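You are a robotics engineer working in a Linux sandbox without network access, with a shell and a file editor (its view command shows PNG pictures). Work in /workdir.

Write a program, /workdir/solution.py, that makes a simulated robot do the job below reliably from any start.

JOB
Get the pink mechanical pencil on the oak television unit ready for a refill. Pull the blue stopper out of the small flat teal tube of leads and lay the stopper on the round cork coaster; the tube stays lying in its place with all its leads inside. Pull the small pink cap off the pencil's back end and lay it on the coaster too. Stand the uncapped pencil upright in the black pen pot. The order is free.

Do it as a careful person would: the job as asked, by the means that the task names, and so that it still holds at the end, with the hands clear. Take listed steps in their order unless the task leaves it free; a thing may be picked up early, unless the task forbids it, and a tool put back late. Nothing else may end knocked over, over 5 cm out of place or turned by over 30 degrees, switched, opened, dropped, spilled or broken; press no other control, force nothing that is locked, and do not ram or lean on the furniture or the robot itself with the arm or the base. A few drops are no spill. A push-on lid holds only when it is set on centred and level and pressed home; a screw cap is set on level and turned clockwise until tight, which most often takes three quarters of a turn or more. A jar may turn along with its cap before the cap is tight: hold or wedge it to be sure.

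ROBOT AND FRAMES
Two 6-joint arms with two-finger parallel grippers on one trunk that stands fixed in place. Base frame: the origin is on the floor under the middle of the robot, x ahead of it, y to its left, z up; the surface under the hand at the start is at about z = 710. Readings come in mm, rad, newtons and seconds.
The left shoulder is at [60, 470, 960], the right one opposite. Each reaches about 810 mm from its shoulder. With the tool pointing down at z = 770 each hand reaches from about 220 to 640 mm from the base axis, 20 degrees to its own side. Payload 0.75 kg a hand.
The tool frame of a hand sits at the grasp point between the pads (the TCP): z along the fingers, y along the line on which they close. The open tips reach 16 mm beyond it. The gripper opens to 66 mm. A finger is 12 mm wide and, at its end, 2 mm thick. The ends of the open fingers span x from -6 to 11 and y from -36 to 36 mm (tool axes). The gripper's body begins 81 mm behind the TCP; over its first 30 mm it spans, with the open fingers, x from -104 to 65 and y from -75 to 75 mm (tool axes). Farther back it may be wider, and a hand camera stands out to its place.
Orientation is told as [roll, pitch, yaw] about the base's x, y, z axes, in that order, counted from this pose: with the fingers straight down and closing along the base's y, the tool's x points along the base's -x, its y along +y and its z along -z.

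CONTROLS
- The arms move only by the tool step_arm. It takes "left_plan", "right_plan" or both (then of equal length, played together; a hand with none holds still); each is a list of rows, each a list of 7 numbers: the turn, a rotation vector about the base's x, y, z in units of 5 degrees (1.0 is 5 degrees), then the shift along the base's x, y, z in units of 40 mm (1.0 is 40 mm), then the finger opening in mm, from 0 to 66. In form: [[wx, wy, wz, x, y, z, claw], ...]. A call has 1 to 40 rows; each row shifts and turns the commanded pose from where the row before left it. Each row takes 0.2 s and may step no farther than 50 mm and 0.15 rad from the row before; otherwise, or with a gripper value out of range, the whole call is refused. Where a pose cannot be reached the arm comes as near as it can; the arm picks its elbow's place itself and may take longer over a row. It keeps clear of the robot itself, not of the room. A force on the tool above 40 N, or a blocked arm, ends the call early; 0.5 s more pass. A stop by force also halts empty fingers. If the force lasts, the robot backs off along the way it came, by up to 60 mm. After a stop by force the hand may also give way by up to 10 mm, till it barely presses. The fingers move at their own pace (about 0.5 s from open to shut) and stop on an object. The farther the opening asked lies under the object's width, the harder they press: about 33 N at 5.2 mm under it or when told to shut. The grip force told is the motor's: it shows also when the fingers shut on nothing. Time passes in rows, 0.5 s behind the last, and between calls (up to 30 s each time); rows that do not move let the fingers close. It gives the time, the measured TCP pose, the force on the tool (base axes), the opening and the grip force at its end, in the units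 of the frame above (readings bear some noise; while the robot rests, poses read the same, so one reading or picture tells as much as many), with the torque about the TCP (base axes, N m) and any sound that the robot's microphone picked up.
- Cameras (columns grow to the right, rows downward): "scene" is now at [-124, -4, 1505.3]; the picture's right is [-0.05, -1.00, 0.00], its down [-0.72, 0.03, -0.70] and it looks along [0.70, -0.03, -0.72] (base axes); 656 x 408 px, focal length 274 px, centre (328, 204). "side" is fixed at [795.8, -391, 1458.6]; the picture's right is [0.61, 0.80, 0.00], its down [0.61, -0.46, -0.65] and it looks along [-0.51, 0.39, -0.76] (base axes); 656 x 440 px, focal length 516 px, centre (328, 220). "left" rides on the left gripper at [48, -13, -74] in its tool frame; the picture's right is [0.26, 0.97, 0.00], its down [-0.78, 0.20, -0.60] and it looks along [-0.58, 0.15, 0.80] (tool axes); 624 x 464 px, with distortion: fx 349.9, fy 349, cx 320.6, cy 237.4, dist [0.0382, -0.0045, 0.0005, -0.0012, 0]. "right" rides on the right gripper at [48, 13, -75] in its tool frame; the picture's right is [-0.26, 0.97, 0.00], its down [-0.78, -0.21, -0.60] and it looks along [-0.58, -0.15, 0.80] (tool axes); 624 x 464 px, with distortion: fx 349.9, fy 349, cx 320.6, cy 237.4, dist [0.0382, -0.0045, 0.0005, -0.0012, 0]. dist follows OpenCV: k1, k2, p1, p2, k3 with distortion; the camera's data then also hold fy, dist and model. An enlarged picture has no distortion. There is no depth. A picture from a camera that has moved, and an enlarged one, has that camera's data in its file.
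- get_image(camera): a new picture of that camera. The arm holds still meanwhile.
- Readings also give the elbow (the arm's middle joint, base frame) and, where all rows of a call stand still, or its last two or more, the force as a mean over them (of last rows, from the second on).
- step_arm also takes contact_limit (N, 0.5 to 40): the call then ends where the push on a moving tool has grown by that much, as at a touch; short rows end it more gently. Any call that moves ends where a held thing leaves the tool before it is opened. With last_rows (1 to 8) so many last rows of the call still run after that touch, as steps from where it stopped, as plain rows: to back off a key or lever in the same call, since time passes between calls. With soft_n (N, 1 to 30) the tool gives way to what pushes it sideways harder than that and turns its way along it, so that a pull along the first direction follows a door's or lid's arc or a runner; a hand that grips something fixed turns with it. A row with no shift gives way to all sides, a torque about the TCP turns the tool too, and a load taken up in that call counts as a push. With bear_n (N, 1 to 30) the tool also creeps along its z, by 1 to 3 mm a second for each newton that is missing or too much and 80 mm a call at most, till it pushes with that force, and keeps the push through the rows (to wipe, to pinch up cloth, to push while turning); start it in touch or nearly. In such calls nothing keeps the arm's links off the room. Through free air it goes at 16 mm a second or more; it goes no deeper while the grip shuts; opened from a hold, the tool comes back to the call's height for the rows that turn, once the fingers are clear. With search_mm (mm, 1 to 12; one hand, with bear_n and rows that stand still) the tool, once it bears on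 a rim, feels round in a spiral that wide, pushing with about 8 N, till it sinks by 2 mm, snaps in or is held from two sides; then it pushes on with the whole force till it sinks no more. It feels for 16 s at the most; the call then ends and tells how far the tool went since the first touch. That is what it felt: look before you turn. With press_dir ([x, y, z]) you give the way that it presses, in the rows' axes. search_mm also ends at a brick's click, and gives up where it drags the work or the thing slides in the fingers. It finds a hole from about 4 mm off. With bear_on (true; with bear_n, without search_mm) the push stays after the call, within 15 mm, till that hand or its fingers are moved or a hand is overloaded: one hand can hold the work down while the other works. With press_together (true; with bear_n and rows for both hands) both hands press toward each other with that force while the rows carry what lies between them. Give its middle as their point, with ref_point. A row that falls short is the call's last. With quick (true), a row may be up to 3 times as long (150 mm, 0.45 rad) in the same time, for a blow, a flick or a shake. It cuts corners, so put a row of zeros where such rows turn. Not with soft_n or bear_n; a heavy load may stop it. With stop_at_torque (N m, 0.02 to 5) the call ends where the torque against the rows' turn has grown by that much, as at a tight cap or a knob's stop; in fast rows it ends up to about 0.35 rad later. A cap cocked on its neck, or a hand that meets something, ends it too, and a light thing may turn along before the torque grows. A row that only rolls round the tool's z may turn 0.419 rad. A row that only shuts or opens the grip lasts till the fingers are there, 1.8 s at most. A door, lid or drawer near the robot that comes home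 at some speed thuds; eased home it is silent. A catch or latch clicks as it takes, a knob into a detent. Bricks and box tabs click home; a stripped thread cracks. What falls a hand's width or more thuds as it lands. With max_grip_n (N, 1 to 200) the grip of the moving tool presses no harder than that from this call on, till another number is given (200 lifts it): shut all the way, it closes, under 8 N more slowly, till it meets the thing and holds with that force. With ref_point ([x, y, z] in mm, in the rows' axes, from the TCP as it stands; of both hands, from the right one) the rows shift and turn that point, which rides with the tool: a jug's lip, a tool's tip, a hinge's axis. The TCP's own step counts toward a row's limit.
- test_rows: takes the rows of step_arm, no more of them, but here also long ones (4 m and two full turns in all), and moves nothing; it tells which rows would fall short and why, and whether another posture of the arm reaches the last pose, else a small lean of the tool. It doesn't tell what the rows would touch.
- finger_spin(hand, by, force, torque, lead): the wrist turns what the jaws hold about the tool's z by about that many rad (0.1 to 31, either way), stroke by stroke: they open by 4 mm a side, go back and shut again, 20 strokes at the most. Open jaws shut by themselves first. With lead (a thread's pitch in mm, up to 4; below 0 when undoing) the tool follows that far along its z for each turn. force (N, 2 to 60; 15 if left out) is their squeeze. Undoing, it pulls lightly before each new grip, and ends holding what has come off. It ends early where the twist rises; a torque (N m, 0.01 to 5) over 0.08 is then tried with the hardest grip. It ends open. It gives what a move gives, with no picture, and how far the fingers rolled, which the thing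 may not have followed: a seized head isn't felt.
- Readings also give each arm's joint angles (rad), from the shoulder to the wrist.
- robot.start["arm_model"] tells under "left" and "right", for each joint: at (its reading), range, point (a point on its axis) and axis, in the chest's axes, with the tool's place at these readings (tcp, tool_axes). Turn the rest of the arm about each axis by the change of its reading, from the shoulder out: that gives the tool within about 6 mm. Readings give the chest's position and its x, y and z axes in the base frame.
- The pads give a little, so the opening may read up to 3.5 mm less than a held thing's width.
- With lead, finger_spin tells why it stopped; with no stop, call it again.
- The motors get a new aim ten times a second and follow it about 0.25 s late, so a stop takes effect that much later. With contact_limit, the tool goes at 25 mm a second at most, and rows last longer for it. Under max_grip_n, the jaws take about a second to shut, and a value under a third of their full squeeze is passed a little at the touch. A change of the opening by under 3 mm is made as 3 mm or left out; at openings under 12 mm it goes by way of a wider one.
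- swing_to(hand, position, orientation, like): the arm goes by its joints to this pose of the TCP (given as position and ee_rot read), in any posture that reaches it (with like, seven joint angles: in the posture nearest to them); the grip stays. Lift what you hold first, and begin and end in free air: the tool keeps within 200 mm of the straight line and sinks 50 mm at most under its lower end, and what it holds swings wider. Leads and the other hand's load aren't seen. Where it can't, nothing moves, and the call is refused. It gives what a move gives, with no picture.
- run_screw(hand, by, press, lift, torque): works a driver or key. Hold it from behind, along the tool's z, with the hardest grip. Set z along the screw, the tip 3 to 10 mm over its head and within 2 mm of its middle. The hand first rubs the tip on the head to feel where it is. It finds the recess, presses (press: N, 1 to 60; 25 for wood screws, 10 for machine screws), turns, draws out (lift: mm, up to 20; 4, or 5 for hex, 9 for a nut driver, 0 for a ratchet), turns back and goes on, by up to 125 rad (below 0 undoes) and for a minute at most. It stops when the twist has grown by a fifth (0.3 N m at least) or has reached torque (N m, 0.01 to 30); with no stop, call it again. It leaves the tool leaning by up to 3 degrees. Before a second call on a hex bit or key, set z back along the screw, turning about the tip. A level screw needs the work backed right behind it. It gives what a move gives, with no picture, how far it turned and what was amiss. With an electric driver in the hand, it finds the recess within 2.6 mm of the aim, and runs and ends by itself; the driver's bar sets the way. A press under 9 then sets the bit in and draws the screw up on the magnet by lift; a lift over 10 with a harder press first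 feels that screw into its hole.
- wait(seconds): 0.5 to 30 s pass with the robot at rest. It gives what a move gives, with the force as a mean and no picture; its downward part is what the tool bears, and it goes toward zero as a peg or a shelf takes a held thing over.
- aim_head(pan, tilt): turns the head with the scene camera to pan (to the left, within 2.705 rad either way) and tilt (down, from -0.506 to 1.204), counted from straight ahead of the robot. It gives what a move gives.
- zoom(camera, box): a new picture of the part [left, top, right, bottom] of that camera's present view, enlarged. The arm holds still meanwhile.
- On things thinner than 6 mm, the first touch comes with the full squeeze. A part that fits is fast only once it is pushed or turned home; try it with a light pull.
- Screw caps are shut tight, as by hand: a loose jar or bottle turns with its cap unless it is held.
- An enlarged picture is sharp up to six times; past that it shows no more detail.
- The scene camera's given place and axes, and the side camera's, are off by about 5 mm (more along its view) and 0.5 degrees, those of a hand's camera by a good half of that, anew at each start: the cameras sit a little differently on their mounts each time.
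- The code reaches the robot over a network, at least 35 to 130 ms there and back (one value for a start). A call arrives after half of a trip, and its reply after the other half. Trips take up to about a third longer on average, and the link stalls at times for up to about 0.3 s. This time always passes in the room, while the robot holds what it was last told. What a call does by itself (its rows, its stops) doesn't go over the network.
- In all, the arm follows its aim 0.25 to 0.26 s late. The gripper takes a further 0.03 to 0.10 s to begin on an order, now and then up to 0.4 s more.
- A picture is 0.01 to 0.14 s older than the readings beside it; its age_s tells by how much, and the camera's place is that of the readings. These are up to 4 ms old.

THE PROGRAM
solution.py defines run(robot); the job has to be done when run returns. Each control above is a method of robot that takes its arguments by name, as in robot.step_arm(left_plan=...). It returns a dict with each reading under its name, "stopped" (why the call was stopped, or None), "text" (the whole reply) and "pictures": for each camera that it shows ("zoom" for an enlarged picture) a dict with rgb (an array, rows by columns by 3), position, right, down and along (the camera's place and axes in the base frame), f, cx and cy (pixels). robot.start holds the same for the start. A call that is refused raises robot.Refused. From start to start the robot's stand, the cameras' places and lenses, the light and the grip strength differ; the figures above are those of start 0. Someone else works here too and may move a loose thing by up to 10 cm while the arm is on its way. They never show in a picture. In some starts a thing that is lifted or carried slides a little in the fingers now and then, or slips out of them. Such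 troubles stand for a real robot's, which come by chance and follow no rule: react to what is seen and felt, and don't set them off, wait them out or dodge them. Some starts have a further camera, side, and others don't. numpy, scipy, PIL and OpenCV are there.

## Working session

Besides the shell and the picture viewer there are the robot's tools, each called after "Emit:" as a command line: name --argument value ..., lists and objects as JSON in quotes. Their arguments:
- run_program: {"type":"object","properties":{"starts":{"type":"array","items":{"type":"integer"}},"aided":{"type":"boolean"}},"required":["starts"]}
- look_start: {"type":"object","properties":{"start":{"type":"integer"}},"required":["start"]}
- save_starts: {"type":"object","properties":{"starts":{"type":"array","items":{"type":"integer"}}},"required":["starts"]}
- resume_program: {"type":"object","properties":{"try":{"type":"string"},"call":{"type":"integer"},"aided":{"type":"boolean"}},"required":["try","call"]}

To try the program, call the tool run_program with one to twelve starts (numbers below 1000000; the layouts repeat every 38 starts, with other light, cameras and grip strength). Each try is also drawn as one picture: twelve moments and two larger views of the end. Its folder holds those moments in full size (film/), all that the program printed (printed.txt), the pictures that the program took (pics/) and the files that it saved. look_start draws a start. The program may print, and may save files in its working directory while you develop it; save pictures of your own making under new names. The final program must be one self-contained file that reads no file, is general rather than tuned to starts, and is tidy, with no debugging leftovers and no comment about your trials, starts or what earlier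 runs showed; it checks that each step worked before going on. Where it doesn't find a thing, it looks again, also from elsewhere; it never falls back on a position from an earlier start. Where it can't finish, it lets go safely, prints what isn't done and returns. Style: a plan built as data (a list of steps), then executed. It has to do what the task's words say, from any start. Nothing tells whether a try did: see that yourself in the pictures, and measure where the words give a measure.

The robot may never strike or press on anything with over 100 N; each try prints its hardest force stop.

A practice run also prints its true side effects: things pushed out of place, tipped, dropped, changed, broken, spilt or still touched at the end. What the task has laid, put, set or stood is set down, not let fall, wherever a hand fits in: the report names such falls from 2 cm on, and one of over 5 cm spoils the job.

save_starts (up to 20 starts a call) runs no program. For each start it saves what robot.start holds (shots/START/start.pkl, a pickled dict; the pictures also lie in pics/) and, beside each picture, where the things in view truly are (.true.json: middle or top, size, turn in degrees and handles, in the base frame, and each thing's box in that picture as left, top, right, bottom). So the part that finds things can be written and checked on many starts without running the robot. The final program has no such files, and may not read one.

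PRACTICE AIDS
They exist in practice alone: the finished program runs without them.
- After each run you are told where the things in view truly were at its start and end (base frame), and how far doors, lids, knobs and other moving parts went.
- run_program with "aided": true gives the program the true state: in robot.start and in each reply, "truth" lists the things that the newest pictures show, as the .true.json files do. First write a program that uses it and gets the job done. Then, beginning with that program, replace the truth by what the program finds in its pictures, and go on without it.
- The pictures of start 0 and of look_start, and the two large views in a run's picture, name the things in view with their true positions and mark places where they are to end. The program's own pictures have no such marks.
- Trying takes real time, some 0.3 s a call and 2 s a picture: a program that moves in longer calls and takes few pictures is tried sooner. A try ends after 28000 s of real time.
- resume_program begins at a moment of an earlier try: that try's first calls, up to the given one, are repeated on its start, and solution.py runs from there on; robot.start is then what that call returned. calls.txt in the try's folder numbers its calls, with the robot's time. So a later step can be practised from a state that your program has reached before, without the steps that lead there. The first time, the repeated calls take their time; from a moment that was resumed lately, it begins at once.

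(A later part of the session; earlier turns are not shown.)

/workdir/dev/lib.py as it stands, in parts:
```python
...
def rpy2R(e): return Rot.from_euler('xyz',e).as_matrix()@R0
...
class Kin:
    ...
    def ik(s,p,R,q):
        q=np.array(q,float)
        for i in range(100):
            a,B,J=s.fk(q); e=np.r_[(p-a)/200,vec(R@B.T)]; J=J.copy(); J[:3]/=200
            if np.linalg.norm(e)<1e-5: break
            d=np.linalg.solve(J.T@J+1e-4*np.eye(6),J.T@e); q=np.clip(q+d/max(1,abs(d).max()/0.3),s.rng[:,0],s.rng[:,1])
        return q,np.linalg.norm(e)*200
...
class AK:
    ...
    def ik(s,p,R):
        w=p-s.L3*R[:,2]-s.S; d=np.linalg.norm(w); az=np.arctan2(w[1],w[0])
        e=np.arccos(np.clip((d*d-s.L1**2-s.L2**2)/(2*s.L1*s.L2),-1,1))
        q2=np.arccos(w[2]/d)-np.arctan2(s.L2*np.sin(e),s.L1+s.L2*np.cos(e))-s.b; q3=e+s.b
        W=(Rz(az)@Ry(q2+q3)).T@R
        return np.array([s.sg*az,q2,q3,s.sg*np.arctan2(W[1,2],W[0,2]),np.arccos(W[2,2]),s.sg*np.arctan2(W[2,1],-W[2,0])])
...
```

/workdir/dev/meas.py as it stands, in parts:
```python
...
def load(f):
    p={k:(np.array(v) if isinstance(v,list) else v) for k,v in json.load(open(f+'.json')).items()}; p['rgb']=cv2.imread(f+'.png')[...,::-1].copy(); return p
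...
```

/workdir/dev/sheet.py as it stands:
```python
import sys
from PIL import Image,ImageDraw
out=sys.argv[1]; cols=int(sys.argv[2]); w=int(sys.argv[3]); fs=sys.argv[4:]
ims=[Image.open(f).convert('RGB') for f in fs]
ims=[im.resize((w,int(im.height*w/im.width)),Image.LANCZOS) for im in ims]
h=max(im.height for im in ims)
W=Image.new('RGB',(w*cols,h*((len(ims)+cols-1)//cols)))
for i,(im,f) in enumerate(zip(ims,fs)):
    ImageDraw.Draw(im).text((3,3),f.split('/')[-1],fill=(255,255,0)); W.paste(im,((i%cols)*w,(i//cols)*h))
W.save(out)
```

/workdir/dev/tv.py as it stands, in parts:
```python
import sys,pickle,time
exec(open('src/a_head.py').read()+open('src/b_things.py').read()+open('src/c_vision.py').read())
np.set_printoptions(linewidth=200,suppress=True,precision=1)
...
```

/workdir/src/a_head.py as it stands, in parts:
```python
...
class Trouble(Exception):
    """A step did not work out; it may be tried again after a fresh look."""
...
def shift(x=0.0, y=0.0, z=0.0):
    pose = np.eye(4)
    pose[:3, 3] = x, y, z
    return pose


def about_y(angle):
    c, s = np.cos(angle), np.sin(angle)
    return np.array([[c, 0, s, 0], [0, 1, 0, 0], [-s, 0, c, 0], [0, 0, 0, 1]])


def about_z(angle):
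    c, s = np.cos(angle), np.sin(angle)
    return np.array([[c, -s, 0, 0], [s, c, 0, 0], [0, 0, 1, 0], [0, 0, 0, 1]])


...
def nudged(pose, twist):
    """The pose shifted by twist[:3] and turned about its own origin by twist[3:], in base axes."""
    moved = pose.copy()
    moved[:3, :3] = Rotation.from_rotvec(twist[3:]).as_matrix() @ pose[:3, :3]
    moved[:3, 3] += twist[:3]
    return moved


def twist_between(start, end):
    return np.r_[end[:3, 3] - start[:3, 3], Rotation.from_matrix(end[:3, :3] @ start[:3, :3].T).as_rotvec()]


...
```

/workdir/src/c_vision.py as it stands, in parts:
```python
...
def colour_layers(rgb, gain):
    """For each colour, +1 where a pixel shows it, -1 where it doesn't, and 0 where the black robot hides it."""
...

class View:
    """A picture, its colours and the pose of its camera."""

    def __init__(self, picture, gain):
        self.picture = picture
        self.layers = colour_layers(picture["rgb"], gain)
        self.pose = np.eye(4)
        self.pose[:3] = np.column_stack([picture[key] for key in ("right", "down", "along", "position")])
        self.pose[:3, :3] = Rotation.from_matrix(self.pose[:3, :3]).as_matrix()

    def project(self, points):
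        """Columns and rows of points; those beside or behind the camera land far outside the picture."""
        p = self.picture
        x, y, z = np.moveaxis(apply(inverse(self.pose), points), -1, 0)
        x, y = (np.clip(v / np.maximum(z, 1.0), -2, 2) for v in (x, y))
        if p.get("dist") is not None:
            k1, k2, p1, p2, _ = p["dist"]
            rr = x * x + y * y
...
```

```bash
cd /workdir; cat > /tmp/a.py <<'E'
import pickle,numpy as np
np.set_printoptions(linewidth=200,suppress=True,precision=3)
exec(open('dev/lib.py').read())
for n in (0,1,2,5,17):
    s=pickle.load(open(f'shots/{n}/start.pkl','rb'))
    K=AK(s['arm_model']['left'],np.array(s['chest position'])); print(n,K.S,K.L1,K.L2,K.L3,K.b,s['chest position'],s['left_position'],s['right_position'])
print(np.array(s['arm_model']['left']['range']).T, s.keys())
L=pickle.load(open('runs/008_start6/log.pkl','rb'))
for e in L['log']:
    if e['kind']=='move':
        h=e['h']; K=AK(L['start']['arm_model'][h],np.array(L['start']['chest position'])); r=e['r']
        q=K.ik(np.array(r[h+'_position']),rpy2R(r[h+'_ee_rot'])); qc=K.ik(*e['cmd'][h])
        print(h[0],np.array(r[h+'_joint angles'])[[0,1,3,4,5,6]],((q-np.array(r[h+'_joint angles'])[[0,1,3,4,5,6]])*1e3).round(0),((q-qc)*1e3).round(0),np.round(r[h+'_contact_force']),r['stopped'])
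print(r['right_position'],r['right_ee_rot'],r['right_joint angles'])
print({k:v for k,v in L['log'][-2]['r']['pictures']['right'].items() if k!='rgb'})
E
python3 /tmp/a.py
```

```text
0 [ 59.8 470.1 960.2] 305.8837197367654 299.9745822565639 199.7159482865603 0.19578094983902877 [-0.2, 0.1, 960.2] [337.1, 109.7, 1039.0] [297.8, -191.7, 1103.6]
1 [ 60.1 469.8 960. ] 305.8350862801715 299.9889664637685 199.71304414083704 0.19602822246683022 [0.1, -0.2, 960.0] [268.1, 111.5, 1087.9] [315.2, -162.0, 1046.6]
2 [ 60.  470.  959.9] 305.82444310420965 299.9983499954625 199.7166743163927 0.1960822042920347 [-0.0, 0.0, 959.9] [334.1, 117.3, 993.8] [428.8, -262.8, 1015.0]
5 [ 60.1 470.  959.9] 305.8520884349165 300.02589888207984 199.71745041432902 0.19573705534200664 [0.1, 0.0, 959.9] [328.0, 134.6, 1015.6] [330.0, -128.8, 1036.9]
17 [ 59.9 469.9 960.1] 305.846415705661 299.9449449482354 199.71394543196018 0.1960519636033008 [-0.1, -0.1, 960.1] [337.9, 106.3, 993.7] [327.0, -134.3, 993.6]
[[-3.054 -1.815  0.     0.035 -3.054 -1.833 -3.054]
 [ 3.054  1.222  0.     3.107  3.054  2.199  3.054]] dict_keys(['stopped', 'text', 'clock', 'left_position', 'left_ee_rot', 'left_contact_force', 'left_torque', 'left_opening', 'left_grasp_force', 'left_joint angles', 'left_elbow', 'right_position', 'right_ee_rot', 'right_contact_force', 'right_torque', 'right_opening', 'right_grasp_force', 'right_joint angles', 'right_elbow', 'chest position', 'chest axes', 'head pan, tilt', 'pictures', 'arm_model'])
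l [ 0.36  -0.265  2.218  0.009  1.197  0.354] [ 1. -0.  0.  0.  0.  2.] [  1.  -2. -11.   9.  21.  -4.] [12. -6.  2.] None
r [ 0.36  -0.257  2.215  0.007  1.194  0.358] [ 0. -1.  1. -2. -1.  0.] [  2.   6. -14.   5.  17.   0.] [10.  5.  2.] None
l [0.827 0.457 1.456 0.002 1.223 0.826] [ 1. -0. -1. -1.  1.  2.] [ -2. -22.  28.   1. -11.  -3.] [-11.  14.  -1.] None
l [ 0.756  0.668  1.347 -0.291  0.89   0.904] [-0.  2. -1. -2.  2.  3.] [  0. -25.  41.  10. -14.  -9.] [-13.  11.   4.] None
l [0.565 0.613 1.559 0.487 0.654 2.138] [ 1. -1. -1. -1.  1.  2.] [  9.  27.  -8. -59.  18.  49.] [ 16. -10.  -5.] None
l [0.565 0.717 1.583 0.63  0.508 1.974] [ 1.  0.  0. -3.  0.  5.] [  9. -21.   4. -70.   7.  68.] [ 3. -3.  6.] None
l [0.565 0.571 1.569 0.463 0.675 2.183] [ 2.  1. -3. -3.  2.  4.] [ 10.  23.  14. -53.  -3.  54.] [ 2. -1. -8.] None
l [ 0.356 -0.264  2.218  0.017  1.183  0.354] [ 2.  0.  1. -1.  0.  5.] [ -2.  -1. -10.  16.   7.  -1.] [12. -6. -2.] None
r [0.853 0.517 1.36  0.003 1.264 0.852] [-0. -1.  2. -1. -3.  2.] [ -5. -12.  17.   2.  -7.  -3.] [-12. -14.  -2.] None
r [0.579 0.792 0.934 0.316 1.152 2.231] [ 1. -0.  1. -1. -0.  1.] [ 12.  -1.  -1. -36.  19.  24.] [-19. -12.  -0.] None
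r [0.576 0.829 1.114 0.389 0.873 2.208] [-0.  1. -1. -1. -1.  3.] [ 10.   0. -12. -44.  10.  43.] [6. 4. 4.] None
r [0.557 0.838 1.304 0.494 0.651 2.135] [-1. -1. -0. -3. -0.  3.] [ 14. -12.  -3. -63.  11.  66.] [4. 3. 4.] None
r [0.548 0.684 1.23  0.387 0.895 2.286] [ 0. -1.  2.  1.  1.  0.] [  6.  35.   4. -29.   9.  27.] [-2. -0. -8.] None
[530.0, -113.6, 875.8] [-0.024, 0.47, -1.937] [0.548, 0.684, 0.0, 1.23, 0.387, 0.895, 2.286]
{'position': array([ 545.8, -106.6,  867.5]), 'right': array([ 0.83 , -0.546, -0.114]), 'down': array([-0.529, -0.835,  0.152]), 'along': array([-0.178, -0.066, -0.982]), 'f': 349.9, 'cx': 320.6, 'cy': 237.4, 'fy': 349.0, 'dist': array([ 0.038, -0.004,  0.001, -0.001,  0.   ]), 'model': 'radial', 'age_s': 0.047}
```

```bash
cd /workdir; python3 dev/sheet.py dev/s.png 2 624 runs/008_start3/pics/017_left.png runs/008_start3/pics/029_right.png runs/008_start3/pics/013_left.png runs/008_start3/pics/027_right.png
```

```text
(no output)
```

View /workdir/dev/s.png

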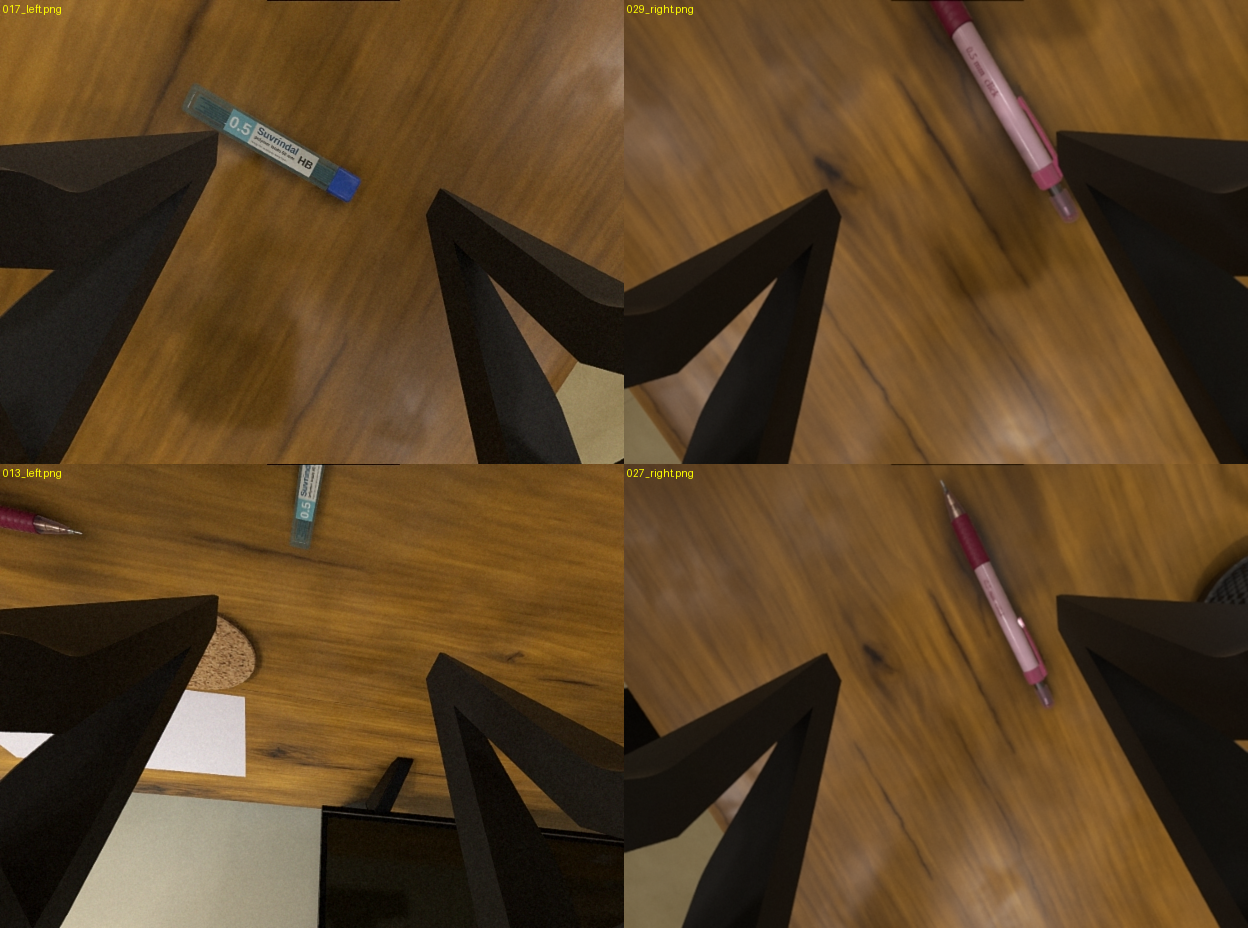

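```bash
cd /workdir; cat > src/d_arm.py <<'E'
# ---------------------------------------------------------------- the arms

FINGERTIPS = shift(3.3, 0, 16)      # midway between the fingers' ends, in the tool frame
WIDE, AJAR, SHUT = 66.0, 30.0, 0.0

# Joints: shoulder swing, upper arm from upright, elbow from straight, forearm roll, wrist bend, wrist roll.
LOWEST = np.array([-3.0, -1.5, 0.42, -2.6, 0.3, -2.85])
HIGHEST = np.array([3.0, 1.36, 2.8, 2.6, 2.1, 2.85])
PLAY = np.array([2, 19, 6, 3, 3, 3]) / 1000     # how far friction holds each joint short of its aim

# Errors of the readings: the joints' zeros, then shift and turn of the base, then those of the hand.
FIRST_DOUBT = np.repeat([0.05, 0.05, 10, 0.006, 2.5, 0.006], 3)
BACKLASH = np.repeat([0.003, 0.012, 0, 0, 0, 0], 3)


class Arm:
    """One arm. It learns how far its joints sag under its aim, and how far its readings are off."""

    def __init__(self, robot, side, readings):
        self.robot, self.side, self.readings = robot, side, readings
        model = readings["arm_model"][side]
        shoulder, elbow, wrist, tool = np.array([*model["point"][1:6:2], model["tcp"]]) + readings["chest position"]
        self.shoulder, self.links = shoulder, (norm(elbow - shoulder), norm(wrist - elbow), norm(tool - wrist))
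        self.aim, self.claw, self.sag = self.read_tool(), WIDE, np.zeros(6)
        self.errors, self.doubt, self.last_seen = np.zeros(18), np.diag(FIRST_DOUBT ** 2), self.joints
        self.mount = inverse(self.tips) @ camera_pose(readings["pictures"][side])
        self.gain = 1.0
        self.taken_at = None        # the fingertips' pose where they took what they now hold

    def read_tool(self):
        tool = shift(*self.readings[self.side + "_position"])
        tool[:3, :3] = Rotation.from_euler("xyz", self.readings[self.side + "_ee_rot"]).as_matrix() * (-1, 1, -1)
        return tool

    @property
    def joints(self):
        return self.joints_of(self.read_tool()[None])[0]

    @property
    def tips(self):
        return self.tips_at(self.joints)

    @property
    def opening(self):
        return self.readings[self.side + "_opening"]

    def tool_at(self, q):
        upper, fore, hand = self.links
        return (shift(*self.shoulder) @ about_z(q[0]) @ about_y(q[1]) @ shift(z=upper) @ about_y(q[2]) @ shift(z=fore)
                @ about_z(q[3]) @ about_y(q[4]) @ about_z(q[5]) @ shift(z=hand))

    def joints_of(self, tools):
        upper, fore, hand = self.links
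        wrist = tools[:, :3, 3] - hand * tools[:, :3, 2] - self.shoulder
        span, swing = norm(wrist, axis=1), np.arctan2(wrist[:, 1], wrist[:, 0])
        bend = np.arccos(np.clip((span ** 2 - upper ** 2 - fore ** 2) / (2 * upper * fore), -1, 1))
        slope = np.arccos(wrist[:, 2] / span) - np.arctan2(fore * np.sin(bend), upper + fore * np.cos(bend))
        turn = Rotation.from_euler("ZY", np.column_stack([swing, slope + bend])).as_matrix().transpose(0, 2, 1)
        turn = turn @ tools[:, :3, :3]
        return np.column_stack([swing, slope, bend, np.arctan2(turn[:, 1, 2], turn[:, 0, 2]),
                                np.arccos(np.clip(turn[:, 2, 2], -1, 1)), np.arctan2(turn[:, 2, 1], -turn[:, 2, 0])])

    def tips_at(self, q, change=0.0):
        """Where the fingertips truly are when the joints read q."""
        zeros, base, hand = np.split(self.errors + change, 3)
        return nudged(np.eye(4), base) @ self.tool_at(q + zeros) @ nudged(FINGERTIPS, hand)

    def joints_to(self, tips):
        """What the joints read when the fingertips truly are at these poses."""
        zeros, base, hand = np.split(self.errors, 3)
        tools = inverse(nudged(np.eye(4), base)) @ np.reshape(tips, (-1, 4, 4)) @ inverse(nudged(FINGERTIPS, hand))
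        return self.joints_of(tools) - zeros

    def learn(self, seen, covariance):
        """A Kalman step on the readings' errors, from a sighting of the fingertips' pose."""
        q, before = self.joints, self.errors
        doubt = self.doubt + np.diag(BACKLASH ** 2) * min(0.1 + norm(q - self.last_seen), 1.0)
        noise = covariance + np.diag(np.repeat([0.3, 0.002], 3) ** 2)
        for _ in range(3):
            tips = self.tips_at(q)
            slope = np.column_stack([twist_between(tips, self.tips_at(q, 1e-4 * way)) for way in np.eye(18)]) / 1e-4
            gain = doubt @ slope.T @ inverse(slope @ doubt @ slope.T + noise)
            self.errors = before + gain @ (twist_between(tips, seen) + slope @ (self.errors - before))
        self.doubt, self.last_seen = doubt - gain @ slope @ doubt, q

    def view(self):
        view = View(self.robot.get_image(camera=self.side)["pictures"][self.side], self.gain)
        view.pose = self.tips @ self.mount
        return view

    def route(self, start, end, pace):
        """Joint steps of about pace mm along the straight line, or joint by joint where the wrist can't follow that."""
        first, last = self.joints_to([start, end])
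        twist = twist_between(start, end)
        count = int(max(norm(twist[:3]), 250 * norm(twist[3:]), 200 * np.abs(last - first).max()) / pace) + 1
        shares = np.linspace(0, 1, count + 1)[:, None]
        path = self.joints_to([nudged(start, step) for step in shares * twist])
        if np.abs(np.diff(path, axis=0)).max() > 0.3 or path[:, 4].min() < 0.2 or np.abs(path).max() > 2.95:
            path = first + shares * (last - first)
        return np.clip(path[1:], LOWEST - 0.1, HIGHEST + 0.05)

    def send(self, aims, claws=None):
        """Runs one row, or more where the step is long, for each of these joint aims."""
        rows = []
        for q, claw in zip(aims, claws or [self.claw] * len(aims)):
            twist = twist_between(self.aim, self.tool_at(q))
            count = int(max(norm(twist[:3]) / 48, norm(twist[3:]) / 0.14)) + 1
            rows += [[*(twist[3:] / (5 * DEG) / count).tolist(), *(twist[:3] / 40 / count).tolist(), claw]] * count
            self.aim, self.claw = self.tool_at(q), claw
        for first in range(0, len(rows), 40):
            self.readings.update(self.robot.step_arm(**{self.side + "_plan": rows[first:first + 40]}))
            if self.readings["stopped"]:
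                self.aim = self.tool_at(self.joints - self.sag)
                raise Trouble(f"the {self.side} arm was stopped: {self.readings['stopped']}")

    def follow(self, path, free=True):
        """Leads each joint by its play, then eases off so that it doesn't creep on. A free arm shows its sag."""
        way, aims = np.zeros(6), []
        for before, q in zip([self.joints, *path], path):
            way = np.where(np.abs(q - before) > 0.001, np.sign(q - before), way)
            aims.append(q - self.sag + PLAY * way)
        self.send(aims + [aims[-1]] * 2 + [path[-1] - self.sag])
        if free:
            self.sag = self.sag + self.joints - path[-1]

    def glide(self, end, pace=10.0, steps=3, free=True):
        """Moves the fingertips to a pose, in stretches of so many steps."""
        path = self.route(self.tips, end, pace)
        for stretch in np.array_split(path, -(-len(path) // steps)):
            self.follow(stretch, free)

    def settle(self, end, within=1.0):
        """Moves to a pose in free air and makes up for what it fell short."""
        for _ in range(5):
            self.glide(end)
            miss = twist_between(self.tips, end)
            if norm(miss[:3]) < within and norm(miss[3:]) < within * DEG:
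                return

    def set_claw(self, *claws):
        self.send([self.joints_of(self.aim[None])[0]] * len(claws), claws)

E
cat > /tmp/a.py <<'E'
import re
s=open('src/c_vision.py').read()
s=s.replace('''class View:
    """A picture, its colours and the pose of its camera."""

    def __init__(self, picture, gain):
        self.picture = picture
        self.layers = colour_layers(picture["rgb"], gain)
        self.pose = np.eye(4)
        self.pose[:3] = np.column_stack([picture[key] for key in ("right", "down", "along", "position")])
        self.pose[:3, :3] = Rotation.from_matrix(self.pose[:3, :3]).as_matrix()
''','''def camera_pose(picture):
    pose = shift(*picture["position"])
    pose[:3, :3] = Rotation.from_matrix(np.column_stack([picture[k] for k in ("right", "down", "along")])).as_matrix()
    return pose


class View:
    """A picture, its colours and the pose of its camera."""

    def __init__(self, picture, gain):
        self.picture, self.pose, self.layers = picture, camera_pose(picture), colour_layers(picture["rgb"], gain)
''')
open('src/c_vision.py','w').write(s)
E
python3 /tmp/a.py; python3 - <<'E'
import pickle,numpy as np
L=pickle.load(open('/workdir/runs/008_start6/log.pkl','rb'))
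z=[e for e in L['log'] if e['kind']=='zoom'][0]['r']; print(z['text'][:300]); print({k:(v.shape if k=='rgb' else v) for k,v in z['pictures']['zoom'].items()})
print([e for e in L['log'] if e['kind']=='move'][3]['r']['text'])
E
cat runs/008_start6/calls.txt | cut -c1-200 | head -12
```

```text
4.86 times; it has an f, cx and cy of its own
{'position': array([-118.1,    2.5, 1516.7]), 'right': array([ 0.0282, -0.9996,  0.    ]), 'down': array([-0.6188, -0.0175, -0.7854]), 'along': array([ 0.7851,  0.0222, -0.619 ]), 'f': 1570.4, 'cx': 578.1, 'cy': -330.3, 'age_s': 0.02, 'rgb': (408, 656, 3)}
clock: 17.3
left_position: [493.2, 123.6, 840.8]
left_ee_rot: [-0.003, -0.34, -0.007]
left_contact_force: [-13.2, 11.2, 3.6]
left_torque: [0.27, 0.32, 0.12]
left_opening: 66.0
left_grasp_force: 0.0
left_joint angles: [0.756, 0.668, 0.0, 1.347, -0.291, 0.89, 0.904]
left_elbow: [229.0, 310.1, 1158.0]
right_position: [299.2, -379.1, 952.2]
right_ee_rot: [0.003, 0.01, -0.002]
right_contact_force: [7.9, 3.0, -0.2]
right_torque: [-0.13, 0.14, 0.02]
right_opening: 66.0
right_grasp_force: 0.0
right_joint angles: [0.358, -0.262, 0.0, 2.22, 0.007, 1.194, 0.356]
right_elbow: [41.1, -477.0, 1265.2]
left joints allow a turn about the tool's z of: [3.84, -2.094]
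chest position: [0.1, 0.2, 959.9]
chest axes: [[1.0, 0.0, 0.0], [0.0, 1.0, 0.0], [0.0, 0.0, 1.0]]
head pan, tilt: [0.028, 0.667]
1 5.6 s step_arm
2 10.0 s step_arm
3 10.1 s get_image
4 10.2 s zoom
5 10.3 s zoom
6 10.4 s zoom
7 10.5 s zoom
8 15.3 s step_arm
9 15.4 s get_image
10 17.3 s step_arm
11 17.4 s get_image
12 21.6 s step_arm
```

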